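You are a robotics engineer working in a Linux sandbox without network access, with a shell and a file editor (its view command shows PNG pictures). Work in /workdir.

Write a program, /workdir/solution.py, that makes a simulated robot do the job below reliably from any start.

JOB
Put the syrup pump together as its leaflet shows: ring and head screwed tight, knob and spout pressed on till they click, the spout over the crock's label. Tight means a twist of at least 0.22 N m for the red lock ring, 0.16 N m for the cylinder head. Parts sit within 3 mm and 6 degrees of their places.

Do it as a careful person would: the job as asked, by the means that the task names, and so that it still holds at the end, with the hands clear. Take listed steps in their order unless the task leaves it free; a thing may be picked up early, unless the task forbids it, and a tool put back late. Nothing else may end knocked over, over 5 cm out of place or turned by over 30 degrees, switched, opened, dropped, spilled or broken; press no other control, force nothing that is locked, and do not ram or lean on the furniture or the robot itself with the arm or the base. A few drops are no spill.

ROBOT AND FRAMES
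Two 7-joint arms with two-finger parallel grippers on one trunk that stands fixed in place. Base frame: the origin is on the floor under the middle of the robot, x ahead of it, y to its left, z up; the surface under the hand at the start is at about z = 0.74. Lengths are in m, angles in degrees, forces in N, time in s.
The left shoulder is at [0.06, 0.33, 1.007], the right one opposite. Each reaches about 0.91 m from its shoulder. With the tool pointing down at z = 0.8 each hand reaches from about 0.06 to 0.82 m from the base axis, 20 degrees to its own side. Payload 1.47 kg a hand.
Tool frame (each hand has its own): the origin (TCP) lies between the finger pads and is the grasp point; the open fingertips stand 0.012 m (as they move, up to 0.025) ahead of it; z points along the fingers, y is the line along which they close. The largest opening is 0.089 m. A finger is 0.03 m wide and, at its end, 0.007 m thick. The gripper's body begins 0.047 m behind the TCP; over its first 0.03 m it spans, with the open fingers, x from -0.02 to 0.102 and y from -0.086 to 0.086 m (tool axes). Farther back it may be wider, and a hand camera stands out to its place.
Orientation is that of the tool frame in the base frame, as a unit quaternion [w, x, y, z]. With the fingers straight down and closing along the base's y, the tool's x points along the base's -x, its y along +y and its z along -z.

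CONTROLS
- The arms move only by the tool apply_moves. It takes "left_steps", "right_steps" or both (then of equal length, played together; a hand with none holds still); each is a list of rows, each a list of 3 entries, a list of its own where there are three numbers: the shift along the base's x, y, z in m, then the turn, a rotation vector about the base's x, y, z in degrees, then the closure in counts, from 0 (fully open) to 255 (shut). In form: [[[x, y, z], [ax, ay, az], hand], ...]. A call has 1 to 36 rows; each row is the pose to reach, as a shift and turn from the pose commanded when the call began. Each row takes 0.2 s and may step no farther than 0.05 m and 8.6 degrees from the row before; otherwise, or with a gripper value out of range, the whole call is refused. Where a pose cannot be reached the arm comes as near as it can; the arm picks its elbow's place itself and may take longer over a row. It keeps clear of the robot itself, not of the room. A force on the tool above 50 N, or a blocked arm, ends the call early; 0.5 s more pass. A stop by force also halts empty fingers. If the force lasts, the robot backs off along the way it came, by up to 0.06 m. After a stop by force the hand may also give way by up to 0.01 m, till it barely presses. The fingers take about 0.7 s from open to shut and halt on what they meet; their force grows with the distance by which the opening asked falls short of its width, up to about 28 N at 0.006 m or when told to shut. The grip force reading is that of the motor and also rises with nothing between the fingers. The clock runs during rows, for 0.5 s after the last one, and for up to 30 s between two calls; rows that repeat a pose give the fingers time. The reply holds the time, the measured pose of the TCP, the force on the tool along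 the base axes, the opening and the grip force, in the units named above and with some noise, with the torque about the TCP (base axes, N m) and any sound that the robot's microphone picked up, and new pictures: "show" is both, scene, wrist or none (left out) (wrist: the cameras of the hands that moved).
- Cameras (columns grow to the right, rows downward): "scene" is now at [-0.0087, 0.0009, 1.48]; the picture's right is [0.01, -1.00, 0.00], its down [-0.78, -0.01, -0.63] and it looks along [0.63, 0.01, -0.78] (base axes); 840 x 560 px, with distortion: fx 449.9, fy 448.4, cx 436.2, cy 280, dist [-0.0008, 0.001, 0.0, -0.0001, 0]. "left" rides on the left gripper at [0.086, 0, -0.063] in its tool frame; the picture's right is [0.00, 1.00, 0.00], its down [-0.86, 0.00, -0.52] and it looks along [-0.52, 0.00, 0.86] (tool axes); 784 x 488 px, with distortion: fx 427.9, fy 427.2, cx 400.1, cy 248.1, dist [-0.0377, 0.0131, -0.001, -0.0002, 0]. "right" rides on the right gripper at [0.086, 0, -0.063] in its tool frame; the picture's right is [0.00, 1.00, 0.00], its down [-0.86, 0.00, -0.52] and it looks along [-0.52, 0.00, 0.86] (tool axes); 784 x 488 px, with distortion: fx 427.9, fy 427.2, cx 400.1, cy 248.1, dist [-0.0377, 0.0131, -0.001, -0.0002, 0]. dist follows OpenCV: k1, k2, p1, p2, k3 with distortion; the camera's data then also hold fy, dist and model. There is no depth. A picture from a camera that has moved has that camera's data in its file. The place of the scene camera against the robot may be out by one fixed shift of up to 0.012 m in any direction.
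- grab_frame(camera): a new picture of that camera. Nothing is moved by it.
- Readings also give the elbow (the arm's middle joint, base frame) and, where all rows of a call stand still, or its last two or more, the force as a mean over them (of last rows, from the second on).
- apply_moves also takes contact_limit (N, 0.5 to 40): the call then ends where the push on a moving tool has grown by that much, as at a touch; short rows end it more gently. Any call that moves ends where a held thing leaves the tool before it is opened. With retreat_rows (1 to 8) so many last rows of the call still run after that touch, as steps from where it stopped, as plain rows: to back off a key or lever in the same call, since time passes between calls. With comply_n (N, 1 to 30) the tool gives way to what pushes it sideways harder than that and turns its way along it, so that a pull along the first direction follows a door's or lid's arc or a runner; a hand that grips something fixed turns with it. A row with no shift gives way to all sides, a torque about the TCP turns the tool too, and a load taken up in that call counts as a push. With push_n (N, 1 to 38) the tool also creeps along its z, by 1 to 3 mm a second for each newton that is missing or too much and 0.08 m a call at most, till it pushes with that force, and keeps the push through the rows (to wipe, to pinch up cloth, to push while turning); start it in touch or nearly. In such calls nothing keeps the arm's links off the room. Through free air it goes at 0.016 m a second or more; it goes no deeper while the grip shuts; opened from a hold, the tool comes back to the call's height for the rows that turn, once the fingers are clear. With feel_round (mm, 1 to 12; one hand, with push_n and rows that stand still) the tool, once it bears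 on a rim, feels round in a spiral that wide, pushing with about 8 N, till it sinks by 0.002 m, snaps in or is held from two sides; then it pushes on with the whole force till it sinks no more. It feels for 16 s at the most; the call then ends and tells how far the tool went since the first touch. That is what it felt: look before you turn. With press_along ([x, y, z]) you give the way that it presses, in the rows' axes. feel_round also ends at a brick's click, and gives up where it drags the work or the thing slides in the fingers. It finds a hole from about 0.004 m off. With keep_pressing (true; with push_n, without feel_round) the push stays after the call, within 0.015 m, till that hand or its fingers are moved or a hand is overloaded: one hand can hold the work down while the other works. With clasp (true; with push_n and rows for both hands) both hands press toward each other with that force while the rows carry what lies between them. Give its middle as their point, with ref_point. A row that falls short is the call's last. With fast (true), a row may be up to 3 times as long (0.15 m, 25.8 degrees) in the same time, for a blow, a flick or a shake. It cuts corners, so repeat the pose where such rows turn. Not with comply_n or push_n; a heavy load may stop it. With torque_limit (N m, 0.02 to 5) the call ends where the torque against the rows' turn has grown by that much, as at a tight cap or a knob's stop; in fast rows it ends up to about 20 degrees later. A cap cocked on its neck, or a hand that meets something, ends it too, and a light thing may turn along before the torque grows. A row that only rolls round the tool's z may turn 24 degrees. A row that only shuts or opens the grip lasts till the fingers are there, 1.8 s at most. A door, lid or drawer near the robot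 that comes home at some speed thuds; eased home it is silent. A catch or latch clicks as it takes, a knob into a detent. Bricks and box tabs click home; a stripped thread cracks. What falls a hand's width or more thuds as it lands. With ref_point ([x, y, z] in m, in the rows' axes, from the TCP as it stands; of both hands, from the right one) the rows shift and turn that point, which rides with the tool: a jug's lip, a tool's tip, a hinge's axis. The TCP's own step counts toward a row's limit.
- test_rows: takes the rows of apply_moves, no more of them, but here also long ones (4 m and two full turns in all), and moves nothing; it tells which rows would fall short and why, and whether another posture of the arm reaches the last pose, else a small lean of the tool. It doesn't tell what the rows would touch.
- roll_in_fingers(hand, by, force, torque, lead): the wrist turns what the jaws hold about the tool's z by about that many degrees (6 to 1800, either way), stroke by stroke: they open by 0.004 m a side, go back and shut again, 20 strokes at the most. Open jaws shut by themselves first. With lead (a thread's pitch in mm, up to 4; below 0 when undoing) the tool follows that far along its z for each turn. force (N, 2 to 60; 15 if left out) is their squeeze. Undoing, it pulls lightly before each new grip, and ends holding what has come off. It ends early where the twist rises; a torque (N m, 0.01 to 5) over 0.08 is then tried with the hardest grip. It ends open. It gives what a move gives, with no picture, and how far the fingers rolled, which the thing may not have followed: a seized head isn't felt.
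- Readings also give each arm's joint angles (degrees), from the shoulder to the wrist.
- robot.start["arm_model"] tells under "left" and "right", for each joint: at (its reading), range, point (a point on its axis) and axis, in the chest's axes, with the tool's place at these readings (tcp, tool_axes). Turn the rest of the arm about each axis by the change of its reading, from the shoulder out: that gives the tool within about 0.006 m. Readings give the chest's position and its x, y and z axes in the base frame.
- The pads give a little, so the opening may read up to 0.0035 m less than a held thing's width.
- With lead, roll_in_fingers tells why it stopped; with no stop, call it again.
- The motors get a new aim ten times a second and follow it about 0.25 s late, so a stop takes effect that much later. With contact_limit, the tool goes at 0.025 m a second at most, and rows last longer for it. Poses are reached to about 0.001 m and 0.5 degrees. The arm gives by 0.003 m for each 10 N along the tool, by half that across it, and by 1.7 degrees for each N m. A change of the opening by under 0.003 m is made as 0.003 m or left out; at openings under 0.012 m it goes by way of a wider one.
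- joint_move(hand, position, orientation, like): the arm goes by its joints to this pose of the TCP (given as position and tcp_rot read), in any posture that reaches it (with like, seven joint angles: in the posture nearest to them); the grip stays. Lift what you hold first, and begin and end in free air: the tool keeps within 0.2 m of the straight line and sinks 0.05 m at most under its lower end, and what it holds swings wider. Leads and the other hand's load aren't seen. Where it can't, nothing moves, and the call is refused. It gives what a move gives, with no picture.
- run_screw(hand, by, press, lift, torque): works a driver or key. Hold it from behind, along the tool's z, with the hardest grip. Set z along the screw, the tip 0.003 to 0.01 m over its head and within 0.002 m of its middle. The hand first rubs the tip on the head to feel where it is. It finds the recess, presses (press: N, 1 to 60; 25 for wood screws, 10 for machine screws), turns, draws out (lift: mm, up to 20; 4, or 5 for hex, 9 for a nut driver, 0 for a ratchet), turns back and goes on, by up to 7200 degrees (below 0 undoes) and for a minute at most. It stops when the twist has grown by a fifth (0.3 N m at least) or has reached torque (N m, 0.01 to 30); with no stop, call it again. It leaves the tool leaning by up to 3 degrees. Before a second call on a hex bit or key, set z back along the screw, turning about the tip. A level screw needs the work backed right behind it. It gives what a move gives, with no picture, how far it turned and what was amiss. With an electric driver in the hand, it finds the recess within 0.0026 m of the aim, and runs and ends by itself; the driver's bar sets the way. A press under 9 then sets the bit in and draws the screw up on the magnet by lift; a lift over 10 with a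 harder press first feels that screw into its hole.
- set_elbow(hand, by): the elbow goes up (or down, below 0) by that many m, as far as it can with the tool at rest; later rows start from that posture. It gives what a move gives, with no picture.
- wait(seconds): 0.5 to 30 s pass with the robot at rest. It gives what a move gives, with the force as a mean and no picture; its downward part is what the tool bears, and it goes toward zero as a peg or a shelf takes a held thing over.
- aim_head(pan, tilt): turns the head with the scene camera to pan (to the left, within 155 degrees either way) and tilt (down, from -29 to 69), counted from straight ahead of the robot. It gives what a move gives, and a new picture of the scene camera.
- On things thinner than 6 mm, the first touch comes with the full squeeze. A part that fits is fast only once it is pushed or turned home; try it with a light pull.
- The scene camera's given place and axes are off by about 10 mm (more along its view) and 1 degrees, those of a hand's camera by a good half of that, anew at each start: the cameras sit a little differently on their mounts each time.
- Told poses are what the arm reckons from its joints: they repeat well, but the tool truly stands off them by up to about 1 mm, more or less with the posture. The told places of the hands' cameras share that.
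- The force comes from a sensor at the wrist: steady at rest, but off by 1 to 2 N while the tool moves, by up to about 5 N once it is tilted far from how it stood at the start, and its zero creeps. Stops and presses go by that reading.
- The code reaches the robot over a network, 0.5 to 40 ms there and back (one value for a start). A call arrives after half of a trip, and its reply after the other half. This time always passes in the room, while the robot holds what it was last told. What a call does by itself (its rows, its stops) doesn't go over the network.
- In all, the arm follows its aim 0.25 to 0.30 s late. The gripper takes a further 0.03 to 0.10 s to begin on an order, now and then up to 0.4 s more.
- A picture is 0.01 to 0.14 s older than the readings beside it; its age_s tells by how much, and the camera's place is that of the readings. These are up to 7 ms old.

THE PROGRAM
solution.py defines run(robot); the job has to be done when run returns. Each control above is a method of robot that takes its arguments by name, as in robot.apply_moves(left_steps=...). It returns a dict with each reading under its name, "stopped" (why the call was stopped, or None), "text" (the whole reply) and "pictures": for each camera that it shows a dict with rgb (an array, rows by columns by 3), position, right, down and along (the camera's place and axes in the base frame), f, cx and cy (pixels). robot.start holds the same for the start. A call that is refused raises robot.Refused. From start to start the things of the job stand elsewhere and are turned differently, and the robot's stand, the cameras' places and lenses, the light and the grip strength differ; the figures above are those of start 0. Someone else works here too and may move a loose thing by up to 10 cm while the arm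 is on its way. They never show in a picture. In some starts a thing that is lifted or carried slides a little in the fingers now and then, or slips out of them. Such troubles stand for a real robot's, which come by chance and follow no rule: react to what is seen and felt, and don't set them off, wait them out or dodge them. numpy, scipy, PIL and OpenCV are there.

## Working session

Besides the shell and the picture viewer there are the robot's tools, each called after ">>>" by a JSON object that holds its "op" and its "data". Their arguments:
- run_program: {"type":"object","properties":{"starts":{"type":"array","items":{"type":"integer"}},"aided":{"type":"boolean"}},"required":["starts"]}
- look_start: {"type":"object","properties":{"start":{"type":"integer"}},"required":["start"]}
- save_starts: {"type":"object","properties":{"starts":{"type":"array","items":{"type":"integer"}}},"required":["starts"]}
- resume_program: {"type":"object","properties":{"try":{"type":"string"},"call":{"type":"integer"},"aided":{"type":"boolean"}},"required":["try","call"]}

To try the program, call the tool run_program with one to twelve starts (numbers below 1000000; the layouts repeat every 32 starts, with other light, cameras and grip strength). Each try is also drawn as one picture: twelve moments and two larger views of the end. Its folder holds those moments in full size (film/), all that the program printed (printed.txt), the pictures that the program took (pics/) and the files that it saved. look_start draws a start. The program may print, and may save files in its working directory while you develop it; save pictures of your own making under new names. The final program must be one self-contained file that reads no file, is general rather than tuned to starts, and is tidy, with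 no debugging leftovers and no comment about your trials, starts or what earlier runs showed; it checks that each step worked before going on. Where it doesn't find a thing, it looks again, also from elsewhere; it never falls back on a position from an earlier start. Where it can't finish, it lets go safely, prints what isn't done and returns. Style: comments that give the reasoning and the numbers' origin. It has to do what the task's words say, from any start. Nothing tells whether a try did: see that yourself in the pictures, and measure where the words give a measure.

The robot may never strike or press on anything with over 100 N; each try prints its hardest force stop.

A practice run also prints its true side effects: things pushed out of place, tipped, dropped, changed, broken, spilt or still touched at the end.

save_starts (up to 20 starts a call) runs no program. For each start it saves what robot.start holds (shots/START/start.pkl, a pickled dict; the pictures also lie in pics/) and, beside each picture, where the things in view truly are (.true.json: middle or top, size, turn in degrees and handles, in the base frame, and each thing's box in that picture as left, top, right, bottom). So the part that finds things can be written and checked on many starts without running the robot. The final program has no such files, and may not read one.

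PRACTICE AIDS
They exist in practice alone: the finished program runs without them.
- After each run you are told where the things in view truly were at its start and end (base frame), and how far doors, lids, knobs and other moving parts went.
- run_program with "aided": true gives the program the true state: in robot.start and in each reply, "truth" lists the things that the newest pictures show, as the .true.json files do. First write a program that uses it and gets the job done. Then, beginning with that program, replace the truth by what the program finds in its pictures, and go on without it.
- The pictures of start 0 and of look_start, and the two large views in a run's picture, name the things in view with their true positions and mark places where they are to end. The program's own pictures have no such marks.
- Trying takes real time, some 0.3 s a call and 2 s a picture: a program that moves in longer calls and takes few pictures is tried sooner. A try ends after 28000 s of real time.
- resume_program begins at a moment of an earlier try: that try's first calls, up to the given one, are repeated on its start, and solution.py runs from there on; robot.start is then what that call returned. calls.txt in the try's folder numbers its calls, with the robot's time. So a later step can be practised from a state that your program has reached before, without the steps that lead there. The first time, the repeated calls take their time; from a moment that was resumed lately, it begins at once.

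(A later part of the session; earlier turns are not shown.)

```bash
cd /workdir; wc -l src/*.py; cat src/70_job.py | sed -n 1,420p
```

```text
    13 src/00_head.py
    96 src/10_geom.py
   230 src/20_shapes.py
    70 src/25_parts.py
    47 src/28_hand.py
   259 src/30_view.py
   177 src/35_search.py
   404 src/40_bench.py
    79 src/50_chain.py
   307 src/55_arm.py
   121 src/60_grasp.py
   597 src/70_job.py
  2400 total
# ---------------------------------------------------------------------------------------------
# The job
# ---------------------------------------------------------------------------------------------

PITCH = 2  # mm for each turn, of both threads
# Where a part is tried next if it doesn't go in: two rings, finer than its play of about 2 mm.
SPIRAL = MM * np.vstack([0 * X, 1.8 * turn(Z, [0, 180, 60, 240, 120, 300]) @ X,
                         3.6 * turn(Z, np.arange(0, 360, 36)) @ X])
RISER = Grip(22, 120, 104, (RISER_X, 0), (0, 180))  # where the pump is held to slide it
WALL = Grip(5, 88, 70, (82.5, 0), (90, 270))  # ... and the empty crock


def lettering(view, crock, others):
    """How strongly light and dark alternate along the middle of the crock's +x wall.

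    The wall is glossy and mirrors the table, so the label is told by its letters, not its colour.
    Gives None if the view doesn't show that place.
    """
    points = carry(crock, np.mgrid[85.5:86, -25:25:0.5, 38:66].T[:, :, 0] * MM)
    seen = view.sees(points.reshape(-1, 3), others).reshape(points.shape[:2])
    light = np.log(sample(view.rgb, view.project(points)).mean(2) + 10)
    fine, broad = (ndimage.gaussian_filter(light, (1, width)) for width in (1, 6))
    return np.mean(abs(fine - broad)[seen]) if seen.mean() > 0.3 else None


class Job:
    def __init__(self, robot):
        self.link, self.bench = Link(robot), Bench()
        self.arms = [Arm(self.link, side, self.bench) for side in ('left', 'right')]
        self.arm = self.arms[0]  # the one at work; the other is parked
        self.crock = self.bench.crock
        self.plan = Plan()  # the last one
        self.failures = []  # (arm, tool pose) of the plans that didn't work for this part

    def use(self, arm):
        self.arms[arm is self.arms[0]].park()
        self.arm = arm
        return arm

    def spotter(self, place):
        """The arm that looks at a place: the nearer one."""
        return self.use(min(self.arms, key=lambda arm: norm(arm.chain.shoulder - place)
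                            - 0.1 * (arm is self.arm)))

    # Finding things

    def survey(self):
        """Each hand looks down on its half of the bench from six places. Its fingers stand at
        three openings in these pictures, which so tell as well where its camera truly sits.
        """
        groups = []
        stations = [(0.38, 0.41), (0.63, 0.41), (0.68, 0.19), (0.66, -0.03), (0.38, -0.03),
                    (0.38, 0.19)]
        for arm in map(self.use, self.arms):
            shots = []
            for (x, y), opening in zip(stations, [0.019, 0.054, WIDEST, 0.019, 0.054, WIDEST]):
                eye = np.array([x, y * arm.sign, 1.16])
                ahead = turn_onto(-Z, [max(0.52 - x, 0), 0, TABLE - eye[2]])
                rotation = ahead @ turn(Z, 90 * arm.sign) @ turn(Y, 31) @ DOWN
                arm.go(pose(rotation, eye - rotation @ CAMERA[:3, 3]))
                arm.grip(opening)
                shots.append(arm.shoot())
            arm.camera, _ = camera_in_tool(shots)
            # Most of what the pictures show is grey table.
            pixels = np.vstack([picture['rgb'][::8, ::8].reshape(-1, 3) for picture, _ in shots])
            arm.grey = np.median((pixels + 1.0) / (pixels.mean(1, keepdims=True) + 1), 0)
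            groups.append([arm.view(*shot) for shot in shots])
        self.bench.find_all(groups)
        for thing in self.bench.things:
            if thing.pose is None:
                self.search_for(thing)
        self.bench.strangers = strange_heights(sum(groups, []), self.bench.standing())

    def search_for(self, thing, least=LIKELY):
        """Looks for a thing anew, all over the bench if need be. Gives whether it was found, with
        some least match.
        """
        spots = [np.array([x, y, TABLE]) for x in (0.35, 0.58, 0.81) for y in (-0.3, 0.03, 0.36)]
        hint = np.r_[thing.hint, TABLE]
        best = None, 0
        for spot in [hint] + sorted(spots, key=lambda spot: norm(spot - hint)):
            arm = self.spotter(spot)
            eyes = spot + 0.36 * Z + 0.1 * turn(Z, [60, 180, 300]) @ X
            views = [arm.look_from(eye, spot) for eye in eyes]
            found = [self.bench.find(thing, [views], spot - 0.2, spot + 0.2)]
            if thing.fallen:
                found.append(self.bench.find(thing, [views], spot - 0.15, spot + 0.15, True))
            best = max(best, *found, key=lambda one: one[1])
            if best[1] > (SURE + LIKELY) / 2:
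                break
        if best[1] > least:
            self.bench.put(thing, best[0])
        return best[1] > least

    def recover(self, thing):
        """Finds a lost thing, unless many searches have led nowhere. A load would block the view,
        so that has to be put back first.
        """
        if self.arm.held or len(thing.not_at) > 6 or not self.search_for(thing, FAINT):
            raise Trouble(f"the {thing.name} isn't to be seen")

    def locate(self, thing, views):
        """Measures a thing in close views. Gives whether they showed it about where it was
        thought to be. If they didn't show it at all, it is looked for anew.
        """
        before, middle = thing.pose, thing.middle
        frame, match = thing.measure(before, views, 6)
        if match < SURE:  # someone may have moved it, by up to 0.1 m
            found = self.bench.find(thing, [views], middle - 0.13, middle + 0.13)
            frame, match = found if found[1] > max(1.1 * match, LIKELY) else (frame, match)
        if match < FAINT:
            thing.not_at += (middle[:2],)
            self.recover(thing)
            return False
        self.bench.put(thing, frame)
        return norm(thing.middle - middle) < 0.025

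    @staticmethod
    def still_there(thing, views):
        """A last look, as someone may have moved the thing while the hand came. If a load hides
        all but some 150 pixels of its outline, the touch has to tell.
        """
        if sum(view.outline(thing.shape, thing.pose)[2].sum() for view in views) < 150:
            return True
        return fit(thing.shape, thing.pose, views, (0.5, 0.5, 0.5, 1, 1, 1), 2)[1] > FAINT

    def find_label(self):
        """Looks whether the label is on the crock's near end; else it is on the far one."""
        bench, crock = self.bench, self.crock
        if crock.pose is None:
            self.recover(crock)
        for aside in (0, 0.1, -0.1):
            wall, eye = carry(crock.pose, [[0.085, 0, 0.05], [0.24, aside, 0.26]])
            view = self.spotter(wall).look_from(eye, wall)
            if self.locate(crock, [view]):
                score = lettering(view, crock.pose, bench.standing())
                if score is not None:
                    # The letters give about 0.2, the bare wall about 0.01.
                    bench.label = bench.label if score > 0.06 else -bench.label
                    return bench.put(crock, crock.pose)
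        raise Trouble("the crock's near end is hidden")

    # Taking a part and putting it down

    def planner(self, part, crock):
        """A planner for carrying a part, with the crock at some pose."""
        things = self.bench.standing(part, self.crock) + [(self.crock.shape, crock)]
        relief = Relief(things, self.bench.strangers, (part.shape, part.pose))
        if self.failures:  # foreign things are only known roughly, and may have been in the way
            relief.strangers, relief.wariness = cv2.dilate(relief.strangers, disc(4)), 30
        return Planner(self.arms, relief, self.failures)

    def way_onto(self, part, crock, ceiling=np.inf):
        seat = crock @ part.seat(part.loose)
        return self.planner(part, crock).carrying(part, part.pose, seat, ceiling)

    def way_to(self, thing, grip):
        planner = Planner(self.arms, self.bench.round_about(thing), self.failures)
        return planner.bearing(grip, self.bench.placed(thing))

    def make_room(self, part):
        """Slides the crock aside if that makes an awkward part much easier to take and put on."""
        now, ceiling = self.crock.pose, self.way_onto(part, self.crock.pose).cost - 5
        handle = (self.bench.body, RISER) if self.bench.levels else (self.crock, WALL)
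        on_crock = part.middle[2] > TABLE + 0.08
        if ceiling < 6 or on_crock or not self.way_to(*handle).arm:
            return
        options = [(20 * np.hypot(x, y) + abs(yaw) / 30, pose(turn(Z, yaw), [x, y, 0]))
                   for x, y, yaw in product((0.05, 0, -0.04, -0.08, -0.13),
                                            (-0.05, 0, 0.03, 0.07, 0.12), (-30, 0, 30))]
        foot = CROCK.skin[CROCK.skin[:, 2] < 3.5 * MM][::3]
        relief, best = self.bench.relief(self.crock), None
        for bother, change in sorted(options, key=lambda option: option[0]):
            place = shifted(now, change[:3, 3]) @ pose(change[:3, :3])
            room = relief.room(carry(np.array([now, *line(now, place, 0.01)]), foot)).min(1)
            if room.min() >= min(room[0], 6 * MM) and room[-1] > 8 * MM:
                plan = self.way_onto(part, place, ceiling - bother)
                if plan.arm:
                    best, ceiling = place, plan.cost + bother
        if best is None:
            return
        arm = self.reach_for(*handle)
        if near(self.crock.pose, now, 6 * MM, 4):
            arm.seize(handle[1].width)
            hold = inverse(arm.tool) @ self.crock.pose
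            arm.move(best @ inverse(hold), 4, contact_limit=12)
            self.bench.put(self.crock, arm.tool @ hold)
        arm.release()
        self.inspect(handle[0])  # it may have turned in the fingers

    def make_plan(self, part):
        """Plans a part's way onto the pump, or, if no one grasp does that well, to a better pose
        on the bench. Gives whether it is the first.
        """
        self.plan = direct = self.way_onto(part, self.crock.pose)
        if direct.cost < 23:
            return True
        planner = self.planner(part, self.crock.pose)
        spot = planner.relief.free_spot(part.shape.reach + 0.04)
        # A part that stands on a peg can be turned there; else it is laid on the table.
        stops = [turned(part.pose, turn(Z, yaw), part.pose[:3, 3]) for yaw in (90, -90, 180)
                 if lean(part.pose) < 12 and 0 not in part.rests]
        for rest, yaw in product(part.rests + part.halfway, range(0, 360, 45)):
            stop = pose(turn(Z, yaw) @ turn(X, rest)) @ pose(place=-part.shape.middle)
            stops.append(shifted(stop, spot - carry(stop, part.shape.skin)[:, 2].min() * Z))
        seat, ceiling = self.bench.placed(part, part.loose), min(direct.cost - 3, 90)
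        for stop in map(part.tidied, stops):
            first = planner.carrying(part, part.pose, stop, ceiling)
            if first.arm:
                second = planner.carrying(part, stop, seat, min(ceiling - first.cost, 30))
                onward = second.cost if second.arm else np.inf
                if self.failures and norm((stop - part.pose)[:2, 3]) > 0.15:
                    onward = min(onward, 18)  # then it is a gain just to get it into the open
                if first.cost + onward < ceiling:
                    self.plan, ceiling = first, first.cost + onward - 1
        if not self.plan.arm:
            part.pose = None
            raise Trouble('no hand can get at it')
        return self.plan is direct

    def approach(self, part):
        """Brings the open fingers over a part. Gives whether the plan leads onto the pump."""
        for attempt in range(5):
            if not attempt or not self.way_onto(part, self.crock.pose).arm:
                self.make_room(part)
            self.make_plan(part)
            first, arm = self.plan, self.use(self.plan.arm)
            if not self.locate(part, arm.look_closely(first.pick, part.middle)):
                continue
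            direct = self.make_plan(part)
            # What was measured holds only for the posture from which it was seen.
            pick = self.plan.pick
            if self.plan.arm is arm and angle_between(pick[:3, 2], first.pick[:3, 2]) < 35:
                # In every other try the fingers gape less, in case the part lies in a tight spot.
                arm.grip((self.plan.grip.width + (4 if len(self.failures) % 2 else GAPE)) * MM)
                top = carry(part.pose, part.shape.skin)[:, 2].max()
                up = Z - pick[2, 1] * pick[:3, 1]  # along the pads' faces
                arm.go(shifted(pick, (top + 0.02 - carry(pick, arm.bulk)[:, 2].min()) * up / up[2]))
                if self.still_there(part, [arm.look()]):
                    return direct
        raise Trouble("its place couldn't be made out")

    def take(self, part):
        """Picks a part up. Gives whether it is held so that it can go onto the pump."""
        if part.pose is None:
            self.recover(part)
        direct = self.approach(part)
        arm, plan = self.arm, self.plan
        touched = arm.touches(plan.pick, step=4)
        seen = inverse(arm.tool) @ plan.start
        if touched:  # e.g. on what the part leans against; enough of it may be between the pads
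            grips = [grip for grip in part.grips if grip.width == plan.grip.width]
            x, _, z = carry(seen, np.array([grip.contact for grip in grips])).T
            inside = np.minimum(15 * MM - abs(x), fingertip(plan.grip.width * MM) - z)
            if inside.max() < 2 * MM:
                raise Trouble('the fingers came down on something')
            plan.grip = grips[np.argmax(inside)]
        arm.seize(plan.grip.width)
        # The pads centre the part and square it up; only errors along their faces stay.
        rotation = turn(swing(inverse(plan.grasp), seen) * Y, 1) @ plan.grasp[:3, :3].T
        contact = plan.grip.contact
        arm.hold = pose(rotation, carry(seen, contact) * [1, 0, 1]) @ pose(place=-contact)
        arm.held, part.pose, self.link.clicked = part, plan.start, False
        arm.move(raised(arm.tool, 35), 5)
        return direct

    def set_down(self, frame):
        """Puts the held part on the bench."""
        arm, part = self.arm, self.arm.held
        tool = frame @ inverse(arm.hold)
        arm.go(raised(tool, 35))
        arm.touches(raised(tool, -3))
        self.bench.put(part, part.tidied(frame))
        arm.release()

    def let_go(self):
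        """After a trouble: puts a held part back where it was, and frees the fingers."""
        if self.arm.held:
            self.set_down(self.arm.held.pose)
        elif self.arm.tool[2, 3] < TALLEST:
            self.arm.release()

    # Putting a part on the pump

    def check_hold(self, views):
        """Measures the held part in the fingers. The camera sees it from one side only, so what
        was known before the grip is kept for a small part, unless it has clearly slid.
        """
        arm, part = self.arm, self.arm.held
        if part.sketch:  # from so near, any of the spring's coils passes for its end
            return
        views, up = [view.from_tool() for view in views], arm.hold[:3, 2]
        slack = (0.7, 4, 2 * (part is not self.bench.cover) + 0.3, 3, 0.2, 3)
        axes = np.c_[np.cross(Y, up), Y, up]
        kept = fit(part.shape, arm.hold, views, [0.05] * 6, 0.5)
        slid = fit(part.shape, arm.hold, views, slack, 8, axes=axes, pivot=self.plan.grip.contact)
        if slid[1] > kept[1] + 0.12 * part.round:
            arm.hold = slid[0]

    def opening_for(self, part, views):
        """The pose in which a part enters, from a fit of just the piece that takes it."""
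        bench, seat = self.bench, self.bench.placed(part, part.entry)
        # The plunger's rod can lean; the pump body only has play in the crock.
        host, slack = bench.plunger, (1.5, 1.5, 0.02, 2, 2, 1)
        if part is bench.body:
            host, slack = self.crock, (0.02, 0.02, 2, 2, 2, 0.2)
        elif part.entry < MOUTH + 10:
            host, slack = bench.body, (0.02, 0.02, 1, 2, 2, 1)
        pivot = carry(inverse(bench.placed(host)), seat[:3, 3])
        frame, match = fit(host.shape, bench.placed(host), views, slack, 4,
                           [(bench.pump(host), self.crock.pose)], pivot=pivot)
        if match < FAINT:
            return seat
        facing = heading(seat if part.x else frame)
        return pose(turn(Z, facing), [*carry(frame, pivot)[:2], seat[2, 3]])

    def aim(self, part):
        """Brings the held part over its opening, and gives the pose in which it enters there."""
        arm = self.arm
        for _ in range(3):
            seat = self.bench.placed(part, part.entry)
            views = arm.look_closely(seat @ inverse(arm.hold), seat[:3, 3])
            self.check_hold(views)
            if self.locate(self.crock, arm.past_load(views)):
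                tool = self.bench.placed(part, part.entry) @ inverse(arm.hold)
                arm.go(raised(tool, 25))
                arm.touches(raised(tool, 10))
                last = [arm.look()]
                self.check_hold(last)
                if self.still_there(self.crock, arm.past_load(last)):
                    return self.opening_for(part, arm.past_load(views + last))
        raise Trouble("the crock's place couldn't be made out")

    def put_on(self, part):
        """Lowers the held part into its place on the pump and lets go of it."""
        arm, entry = self.arm, self.aim(part)
        if part is self.bench.body:
            entry = self.ease_into_crock(entry)
        elif part.entry > part.loose:
            entry = self.feel_into(part, entry)
        if part is self.bench.head:  # it straightens a leaning rod on its way to the cylinder
            entry = shifted(entry, 0.6 * (self.bench.placed(part, part.entry) - entry)[:3, 3])
        end = raised(entry, part.loose - part.entry) @ inverse(arm.hold)
        if part.entry == part.loose:
            arm.settle(raised(end, 3), arm.hold[:3, 3])
        # The spout mustn't click yet: it can't be turned once it has, and is squared up first.
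        if part.drops or part is self.bench.spout:
            arm.touches(end)
        elif not arm.touches(raised(end, -9 - 0.6 * part.rubs), 5 + part.rubs) and not part.rubs:
            raise Trouble('it came down on nothing')
        short = (arm.tool - end)[2, 3] / MM
        if short > 4 and not part.push:
            raise Trouble(f'it stuck {short:.0f} mm short of its seat')
        proud = short if part.push and short > 3 else 0
        self.bench.mount(part, part.home if part.drops else part.loose + proud)
        arm.release()

    def feel_into(self, part, entry):
        """Lowers the held part into its opening, trying round about if it lands on the rim."""
        arm = self.arm
        for offset in SPIRAL:
            tool = shifted(entry, offset) @ inverse(arm.hold)
            arm.settle(raised(tool, 4), arm.hold[:3, 3])
            arm.touches(raised(tool, -9 - 0.6 * part.rubs), 3 + part.rubs, 1.5)
            if arm.tool[2, 3] < tool[2, 3] - 4.5 * MM:
                return shifted(entry, offset)
            arm.move(raised(tool, 8), 5)
            self.check_hold([arm.look()])  # the rim may have shifted it in the fingers
        raise Trouble("it doesn't go in")

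    def ease_into_crock(self, entry):
        """The body has 2 mm of play and the rim no lead-in: so one end goes in first, tilted and
        well clear of its wall, and slides up to that wall before the other end comes down.
        """
        arm = self.arm
        steps = (8, 6, 7), (8, -8, 7), (-3, -8, 7), (-2, -12, 0), (-1, -30, 0)  # inward, up, tilt
        for aside, yaw in ((0, 0), (0, 0), (1.5, 0), (-1.5, 0), (0, 1), (0, -1)):
            ways = np.array([[
                entry @ pose(turn(Z, yaw), np.array([-side * inward, aside, up]) * MM)
                @ turned(pose(), turn(Y, side * tilt), side * BODY.high[0] * X) @ inverse(arm.hold)
                for inward, up, tilt in steps] for side in (-1, 1)])
            slack = np.minimum(arm.chain.slack(ways).min(1), 0.03)
            above, inside, at_wall, level, deeper = ways[np.argmax(slack)]
            arm.settle(above, arm.hold[:3, 3])
            if not arm.touches(inside, 4):
                arm.move(at_wall, 3)
                if not (arm.touches(level, 5, 1) or arm.touches(deeper, 5)):
                    return entry @ pose(turn(Z, yaw), aside * MM * Y)
            arm.move(raised(arm.tool, 12 + (above - arm.tool)[2, 3] / MM), 5)
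            entry = self.aim(arm.held)  # the touch may have shifted both the crock and the body
        raise Trouble("it doesn't go into the crock")

    # Fastening a part

    def reach_for(self, thing, grip):
        """Brings the open fingers round a part that is on the pump, or round the crock's wall."""
        for _ in range(4):
            self.plan = self.way_to(thing, grip)
            if not self.plan.arm:
                raise Trouble('no hand can get at it')
            arm = self.use(self.plan.arm)
            seen = self.inspect(thing)
            if near(seen, self.plan.start, 0.025, 20) and self.arm is arm:
                tool = seen @ self.plan.grasp
                arm.grip((grip.width + GAPE) * MM if grip.width else 0)
                arm.go(raised(tool, 45))
                if self.still_there(self.crock, [arm.look()]):
                    arm.touches(tool)
                    if not near(arm.tool, tool, 8 * MM, 4):
                        raise Trouble('the fingers came down on something')
                    return arm
        raise Trouble("the crock's place couldn't be made out")

    def press(self, part):
        """Presses a push fit home, no harder than it takes."""
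        arm = self.reach_for(part, part.push)
        free = arm.read('contact_force')
        if part.push.width:
            # The pads square the spout up by its tube. Held there it would jam askew, so they
            # let go again and press on its cap, just near enough to the tube to keep it from
```

```bash
cd /workdir; sed -n 420,600p src/70_job.py; cat src/25_parts.py
```

```text
            # let go again and press on its cap, just near enough to the tube to keep it from
            # turning. So small a gap can only be reached from a wider one.
            arm.seize(part.push.width)
            for gap in (6, 1):
                arm.grip((part.push.width + gap) * MM)
        for force in (14, 20, 26, 32, 36, 38, 38):
            arm.push(force, free)
            if self.link.clicked:
                break
        arm.ease(free)
        arm.release()
        if part.clicks and not self.link.clicked:
            raise Trouble("it didn't click")

    def stroke(self, part, axis):
        """How far the hand can go back about a thread's axis, clear and at ease, and how far it
        can turn from there.
        """
        arm, relief, angles = self.arm, self.bench.round_about(part), np.arange(-150, 151, 10)
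        frames, now = turned(arm.tool, turn(Z, angles), axis), len(angles) // 2
        costs = arm.effort(frames, relief) + relief.crowding(carry(raised(frames, -3), arm.bulk))
        joints = arm.chain.solve(frames)[0][:, :6]
        free = (costs < costs[now] + 3) & np.all(abs(joints - joints[now]) < 45, 1)
        runs = ndimage.label(free | (abs(angles) <= 20))[0]
        nearest = sorted(angles[runs == runs[now]], key=abs)[:16]
        return max(nearest), np.ptp(nearest)

    def screw(self, part):
        """Runs a ring down its thread in strokes, clockwise, and tightens it.

        By its own weight the crock holds just 0.2 N m, so toward the thread's end the hand presses
        it onto the table. There the strokes are slow as well, since a stop takes effect late.
        """
        grip = part.grips[0]
        arm = self.reach_for(part, grip)
        axis = (arm.tool @ inverse(self.plan.grasp))[:3, 3]
        by, span = self.stroke(part, axis)
        start = raised(turned(arm.tool, turn(Z, by), axis), -self.bench.levels[part])
        snug, tight, wound = False, False, 0
        while wound < 5 * 360:
            level = self.bench.levels[part]
            left = 360 * (level - part.home) / PITCH
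            back = turn(Z, np.linspace(-by, 0, int(by / 8) + 2))
            arm.follow(turned(raised(start, level), back, axis))
            free, slack = arm.read('contact_force'), arm.twist(axis)
            arm.seize(grip.width)
            if snug or left < 120:
                arm.push(11, free)
            if snug:
                snug, tight = False, self.tighten(part, axis, slack)
            elif left < 120:
                snug = arm.circle(axis, -min(span, 59), 3, torque_limit=0.16)
                snug = snug or arm.twist(axis) - slack > 0.12
            else:
                by = min(span, left - 90)
                snug = arm.circle(axis, -by, sink=PITCH * by / 360, torque_limit=0.16)
            arm.ease(free)
            if tight:
                return arm.release()
            by = max(swing(arm.tool, start)[2], 3)
            wound += by
            self.bench.mount(part, max(level - PITCH * by / 360, part.home + 0.1))
            arm.grip((grip.width + GAPE) * MM)
        raise Trouble("it doesn't get tight")

    def tighten(self, part, axis, slack):
        """Twists a snug ring in small steps, reading the twist at rest, until that is well over
        what the job asks. Gives whether it got there.
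        """
        for step in range(20):
            self.arm.circle(axis, -1.5)
            twist = self.arm.twist(axis) - slack
            if twist > part.torque + 0.14:
                return True
            if step > 5 and twist < 0.08:
                break
        return False

    # Checking

    def sight(self, thing):
        """A part's pose on the pump, and how well it matches there. It is seen from where the
        hand works on it, or from above if it lies deep in a tube.
        """
        bench = self.bench
        for _ in range(3):
            frame = bench.placed(thing)
            if thing.drops:
                mouth = bench.placed(thing, MOUTH)[:3, 3]
                views = [self.arm.look_from(mouth + 0.17 * Z, mouth)]
            else:
                views = self.arm.look_closely(frame @ self.plan.grasp, frame[:3, 3])
            if self.locate(self.crock, views):
                break
        guess, rest = bench.placed(thing), [(bench.pump(thing), self.crock.pose)]
        if thing is self.crock:
            return guess, 1
        frame, match = fit(thing.sketch or thing.shape, guess, views, (2, 2, 2, 2, 2, 1), 4, rest)
        match *= thing.evidence(frame, views, rest)
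        return shifted(guess, (frame - guess)[:3, 3] * [1, 1, 0]), match

    def inspect(self, thing):
        """Makes sure that a part is on the pump, and gives its pose there."""
        frame, match = self.sight(thing)
        if match > 0.7 * FAINT:
            return frame
        if self.search_for(thing):
            self.bench.mount(thing, None)
            raise Trouble("it isn't on the pump")
        print(f"{thing.name}: it was felt to go on and lies nowhere else, but can't be made out")
        return self.bench.placed(thing)

    def check_fall(self, part):
        """Looks whether a part that slipped out right over its place has dropped into it."""
        tool = self.bench.placed(part, part.loose) @ self.plan.grasp
        if norm(part.hint - tool[:2, 3]) < 0.02 and not part.rubs:
            self.bench.mount(part, part.home if part.drops else part.loose)
            if self.sight(part)[1] < LIKELY:
                self.bench.mount(part, None)

    def assemble(self, part):
        """Does one step of the leaflet, from whatever state an earlier try has left."""
        levels = self.bench.levels
        if part.fallen and part.pose is None and part not in levels and self.plan.arm:
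            self.check_fall(part)
        for _ in range(3):
            if part not in levels:
                if self.take(part):
                    self.put_on(part)
                else:
                    self.set_down(self.plan.goal)
                    if part.fallen:  # turned halfway, it may drop over or roll on
                        self.recover(part)
        if part not in levels:
            raise Trouble("it couldn't be brought within reach")
        if part.torque and levels[part] != part.home:
            self.screw(part)
        elif levels[part] != part.home and not self.link.clicked:
            self.press(part)
        self.bench.mount(part, part.home)
        self.inspect(part)

    def collect(self):
        """Gets ready for another try. Whatever went wrong may have moved the crock."""
        self.let_go()
        if self.plan.arm:
            self.failures.append((self.plan.arm, self.plan.pick))
        if self.crock.pose is not None:
            self.recover(self.crock)

    def persist(self, name, step, *arguments):
        """Tries a step until it works, a few times at most. Gives whether it did."""
        self.failures = []
        for attempt in range(7):
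            try:
                if attempt:
                    self.collect()
                step(*arguments)
                return True
            except Trouble as trouble:
                print(f'{name}: {trouble}')
        return False

    def finish(self):
        for arm in (self.arm, *self.arms):
            arm.park()


def run(robot):
    job = Job(robot)
    left = list(job.bench.parts)
    if job.persist('survey', job.survey) and job.persist('label', job.find_label):
        while left and job.persist(left[0].name, job.assemble, left[0]):
            del left[0]
    if left:
        job.persist('letting go', job.let_go)
    job.persist('parking', job.finish)
    print('Not done: ' + ', '.join(part.name for part in left) if left else 'The pump is together.')
# ---------------------------------------------------------------------------------------------
# The pump's parts, in mm, as measured in close pictures. Each frame lies in the middle of the
# part's foot, with z up and x toward the label when the pump stands assembled.
# ---------------------------------------------------------------------------------------------

def slab(bottom, top, half, at=(0, 0), corner=2):
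    return Turned([(0, bottom), (corner, bottom), (corner, top), (0, top)], at,
                  np.subtract(half, corner))


def post(radius, height, at=(0, 0), bore=0, bottom=0):
    return Turned([(bore, bottom), (radius, bottom), (radius, height), (bore, height)], at)


def bent(corners, radius):
    """An evenly divided path along straight runs, rounded at their corners."""
    corners = np.array(corners, float)
    path = [corners[0]]
    for before, corner, after in zip(corners, corners[1:], corners[2:]):
        into, out = unit(corner - before), unit(after - corner)
        bend, axis = angle_between(into, out), unit(np.cross(into, out))
        start = corner - into * radius * np.tan(np.radians(bend / 2))
        centre = start + radius * np.cross(axis, into)
        path += list(centre + turn(axis, np.linspace(0, bend, 12)) @ (start - centre))
    path = np.array(path + [corners[-1]])
    run = np.r_[0, np.cumsum(norm(np.diff(path, axis=0)))]
    return np.stack([np.interp(np.linspace(0, run[-1], 80), run, c) for c in path.T], 1)


def coil(radius, height, turns, wire):
    """A spring's wire: so many open turns, and three quarters of a flat one at each end."""
    run = np.linspace(-0.75, turns + 0.75, 24 * turns)
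    rise = wire + (height - 2 * wire) * np.clip(run / turns, 0, 1)
    return Tube(turn(Z, 360 * run) @ X * radius + np.outer(rise, Z), wire)


CROCK = Shape(Turned([(0, 0), (9, 0), (11, 1), (12, 3), (12, 97.5), (11.7, 98.7), (10.7, 99.7),
                      (9.5, 100), (8.3, 99.7), (7.3, 98.7), (7, 97.5), (7, 7), (6.2, 5.5),
                      (5.4, 4.6), (4, 4), (0, 4)], half=(73, 38)))
CROCK_FLOOR = 6
CYLINDER_X, RISER_X = -40, 50
MOUTH, ROD_TOP = 128.6, 189  # heights over the body's foot: of both tubes, of the seated plunger
BODY = Shape(Turned([(15.3, 10), (19, 10), (19, 92), (25, 92), (25, 94), (19, 94), (19, 126.4),
                     (17.5, 128.6), (15.3, 128.6)], (CYLINDER_X, 0)),
             Turned([(7.9, 10), (11, 10), (11, 127.6), (10, 128.9), (7.9, 128.9)], (RISER_X, 0)),
             slab(2, 10, (78, 12.7)), *[slab(0, 5, (7.5, 43), (x, 0)) for x in (-60.3, 60.3)])
FIN_X = 12
FIN = Shape(slab(2, 16, (3.5, 22), (FIN_X, 0), corner=1))
COVER = Shape(Pierced((87, 52), 2, [(CYLINDER_X, 20), (RISER_X, 12)]), *FIN.solids)
RING = Shape(post(27.6, 12, bore=19.45))
COLLAR = Shape(post(13, 12, bore=6.6))
HEAD = Shape(Turned([(20, 0), (24.7, 0), (24.7, 15), (23, 17), (6.5, 17), (6.5, 14), (20, 14)]))
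KNOB = Shape(Turned([(6.2, 0), (11, 0), (20, 12), (20, 22), (16, 27), (0, 27), (0, 12), (6.2, 12)]))
PLUNGER = Shape(Turned([(0, 0), (13.7, 0), (14.7, 2), (14.7, 15), (5.9, 15), (5.9, 92.4),
                        (4.6, 95), (0, 95)]))
# Its rod mirrors what is near, so the plunger is told by the blue seal round its piston.
SEAL = (15.2 * Ball.CIRCLE + 7.5 * Z) * MM
SPOUT = Shape(Turned([(12.4, 0), (14.8, 0), (14.8, 21.2), (8, 27.4), (0, 27.4), (0, 18),
                      (11.3, 18), (11.3, 2)]),
              Tube(bent([(0, 0, 27.4), (0, 0, 48.5), (67.4, 0, 48.5), (73.7, 0, 30)], 11), 5.8))
# The spring is told from other things by its wire, but measured better as a plain sleeve.
WIRE = Shape(coil(12.6, 68, 10, 1.1))
SPRING = Shape(post(13.6, 68.4, bore=11.8, bottom=1.6))
LARGE_BALL, SMALL_BALL = Shape(Ball(9.5)), Shape(Ball(6.35))
# The drying board with its two pegs and its ring socket: not a part, but in the fingers' way.
BOARD_TOP = 8
BOARD = Shape(slab(0, BOARD_TOP, (135, 100)), post(10, 22, (15, -65), bottom=BOARD_TOP),
              post(10, 28, (92, 54), bottom=BOARD_TOP), post(20, 16, (92, -45), 16, BOARD_TOP))
```

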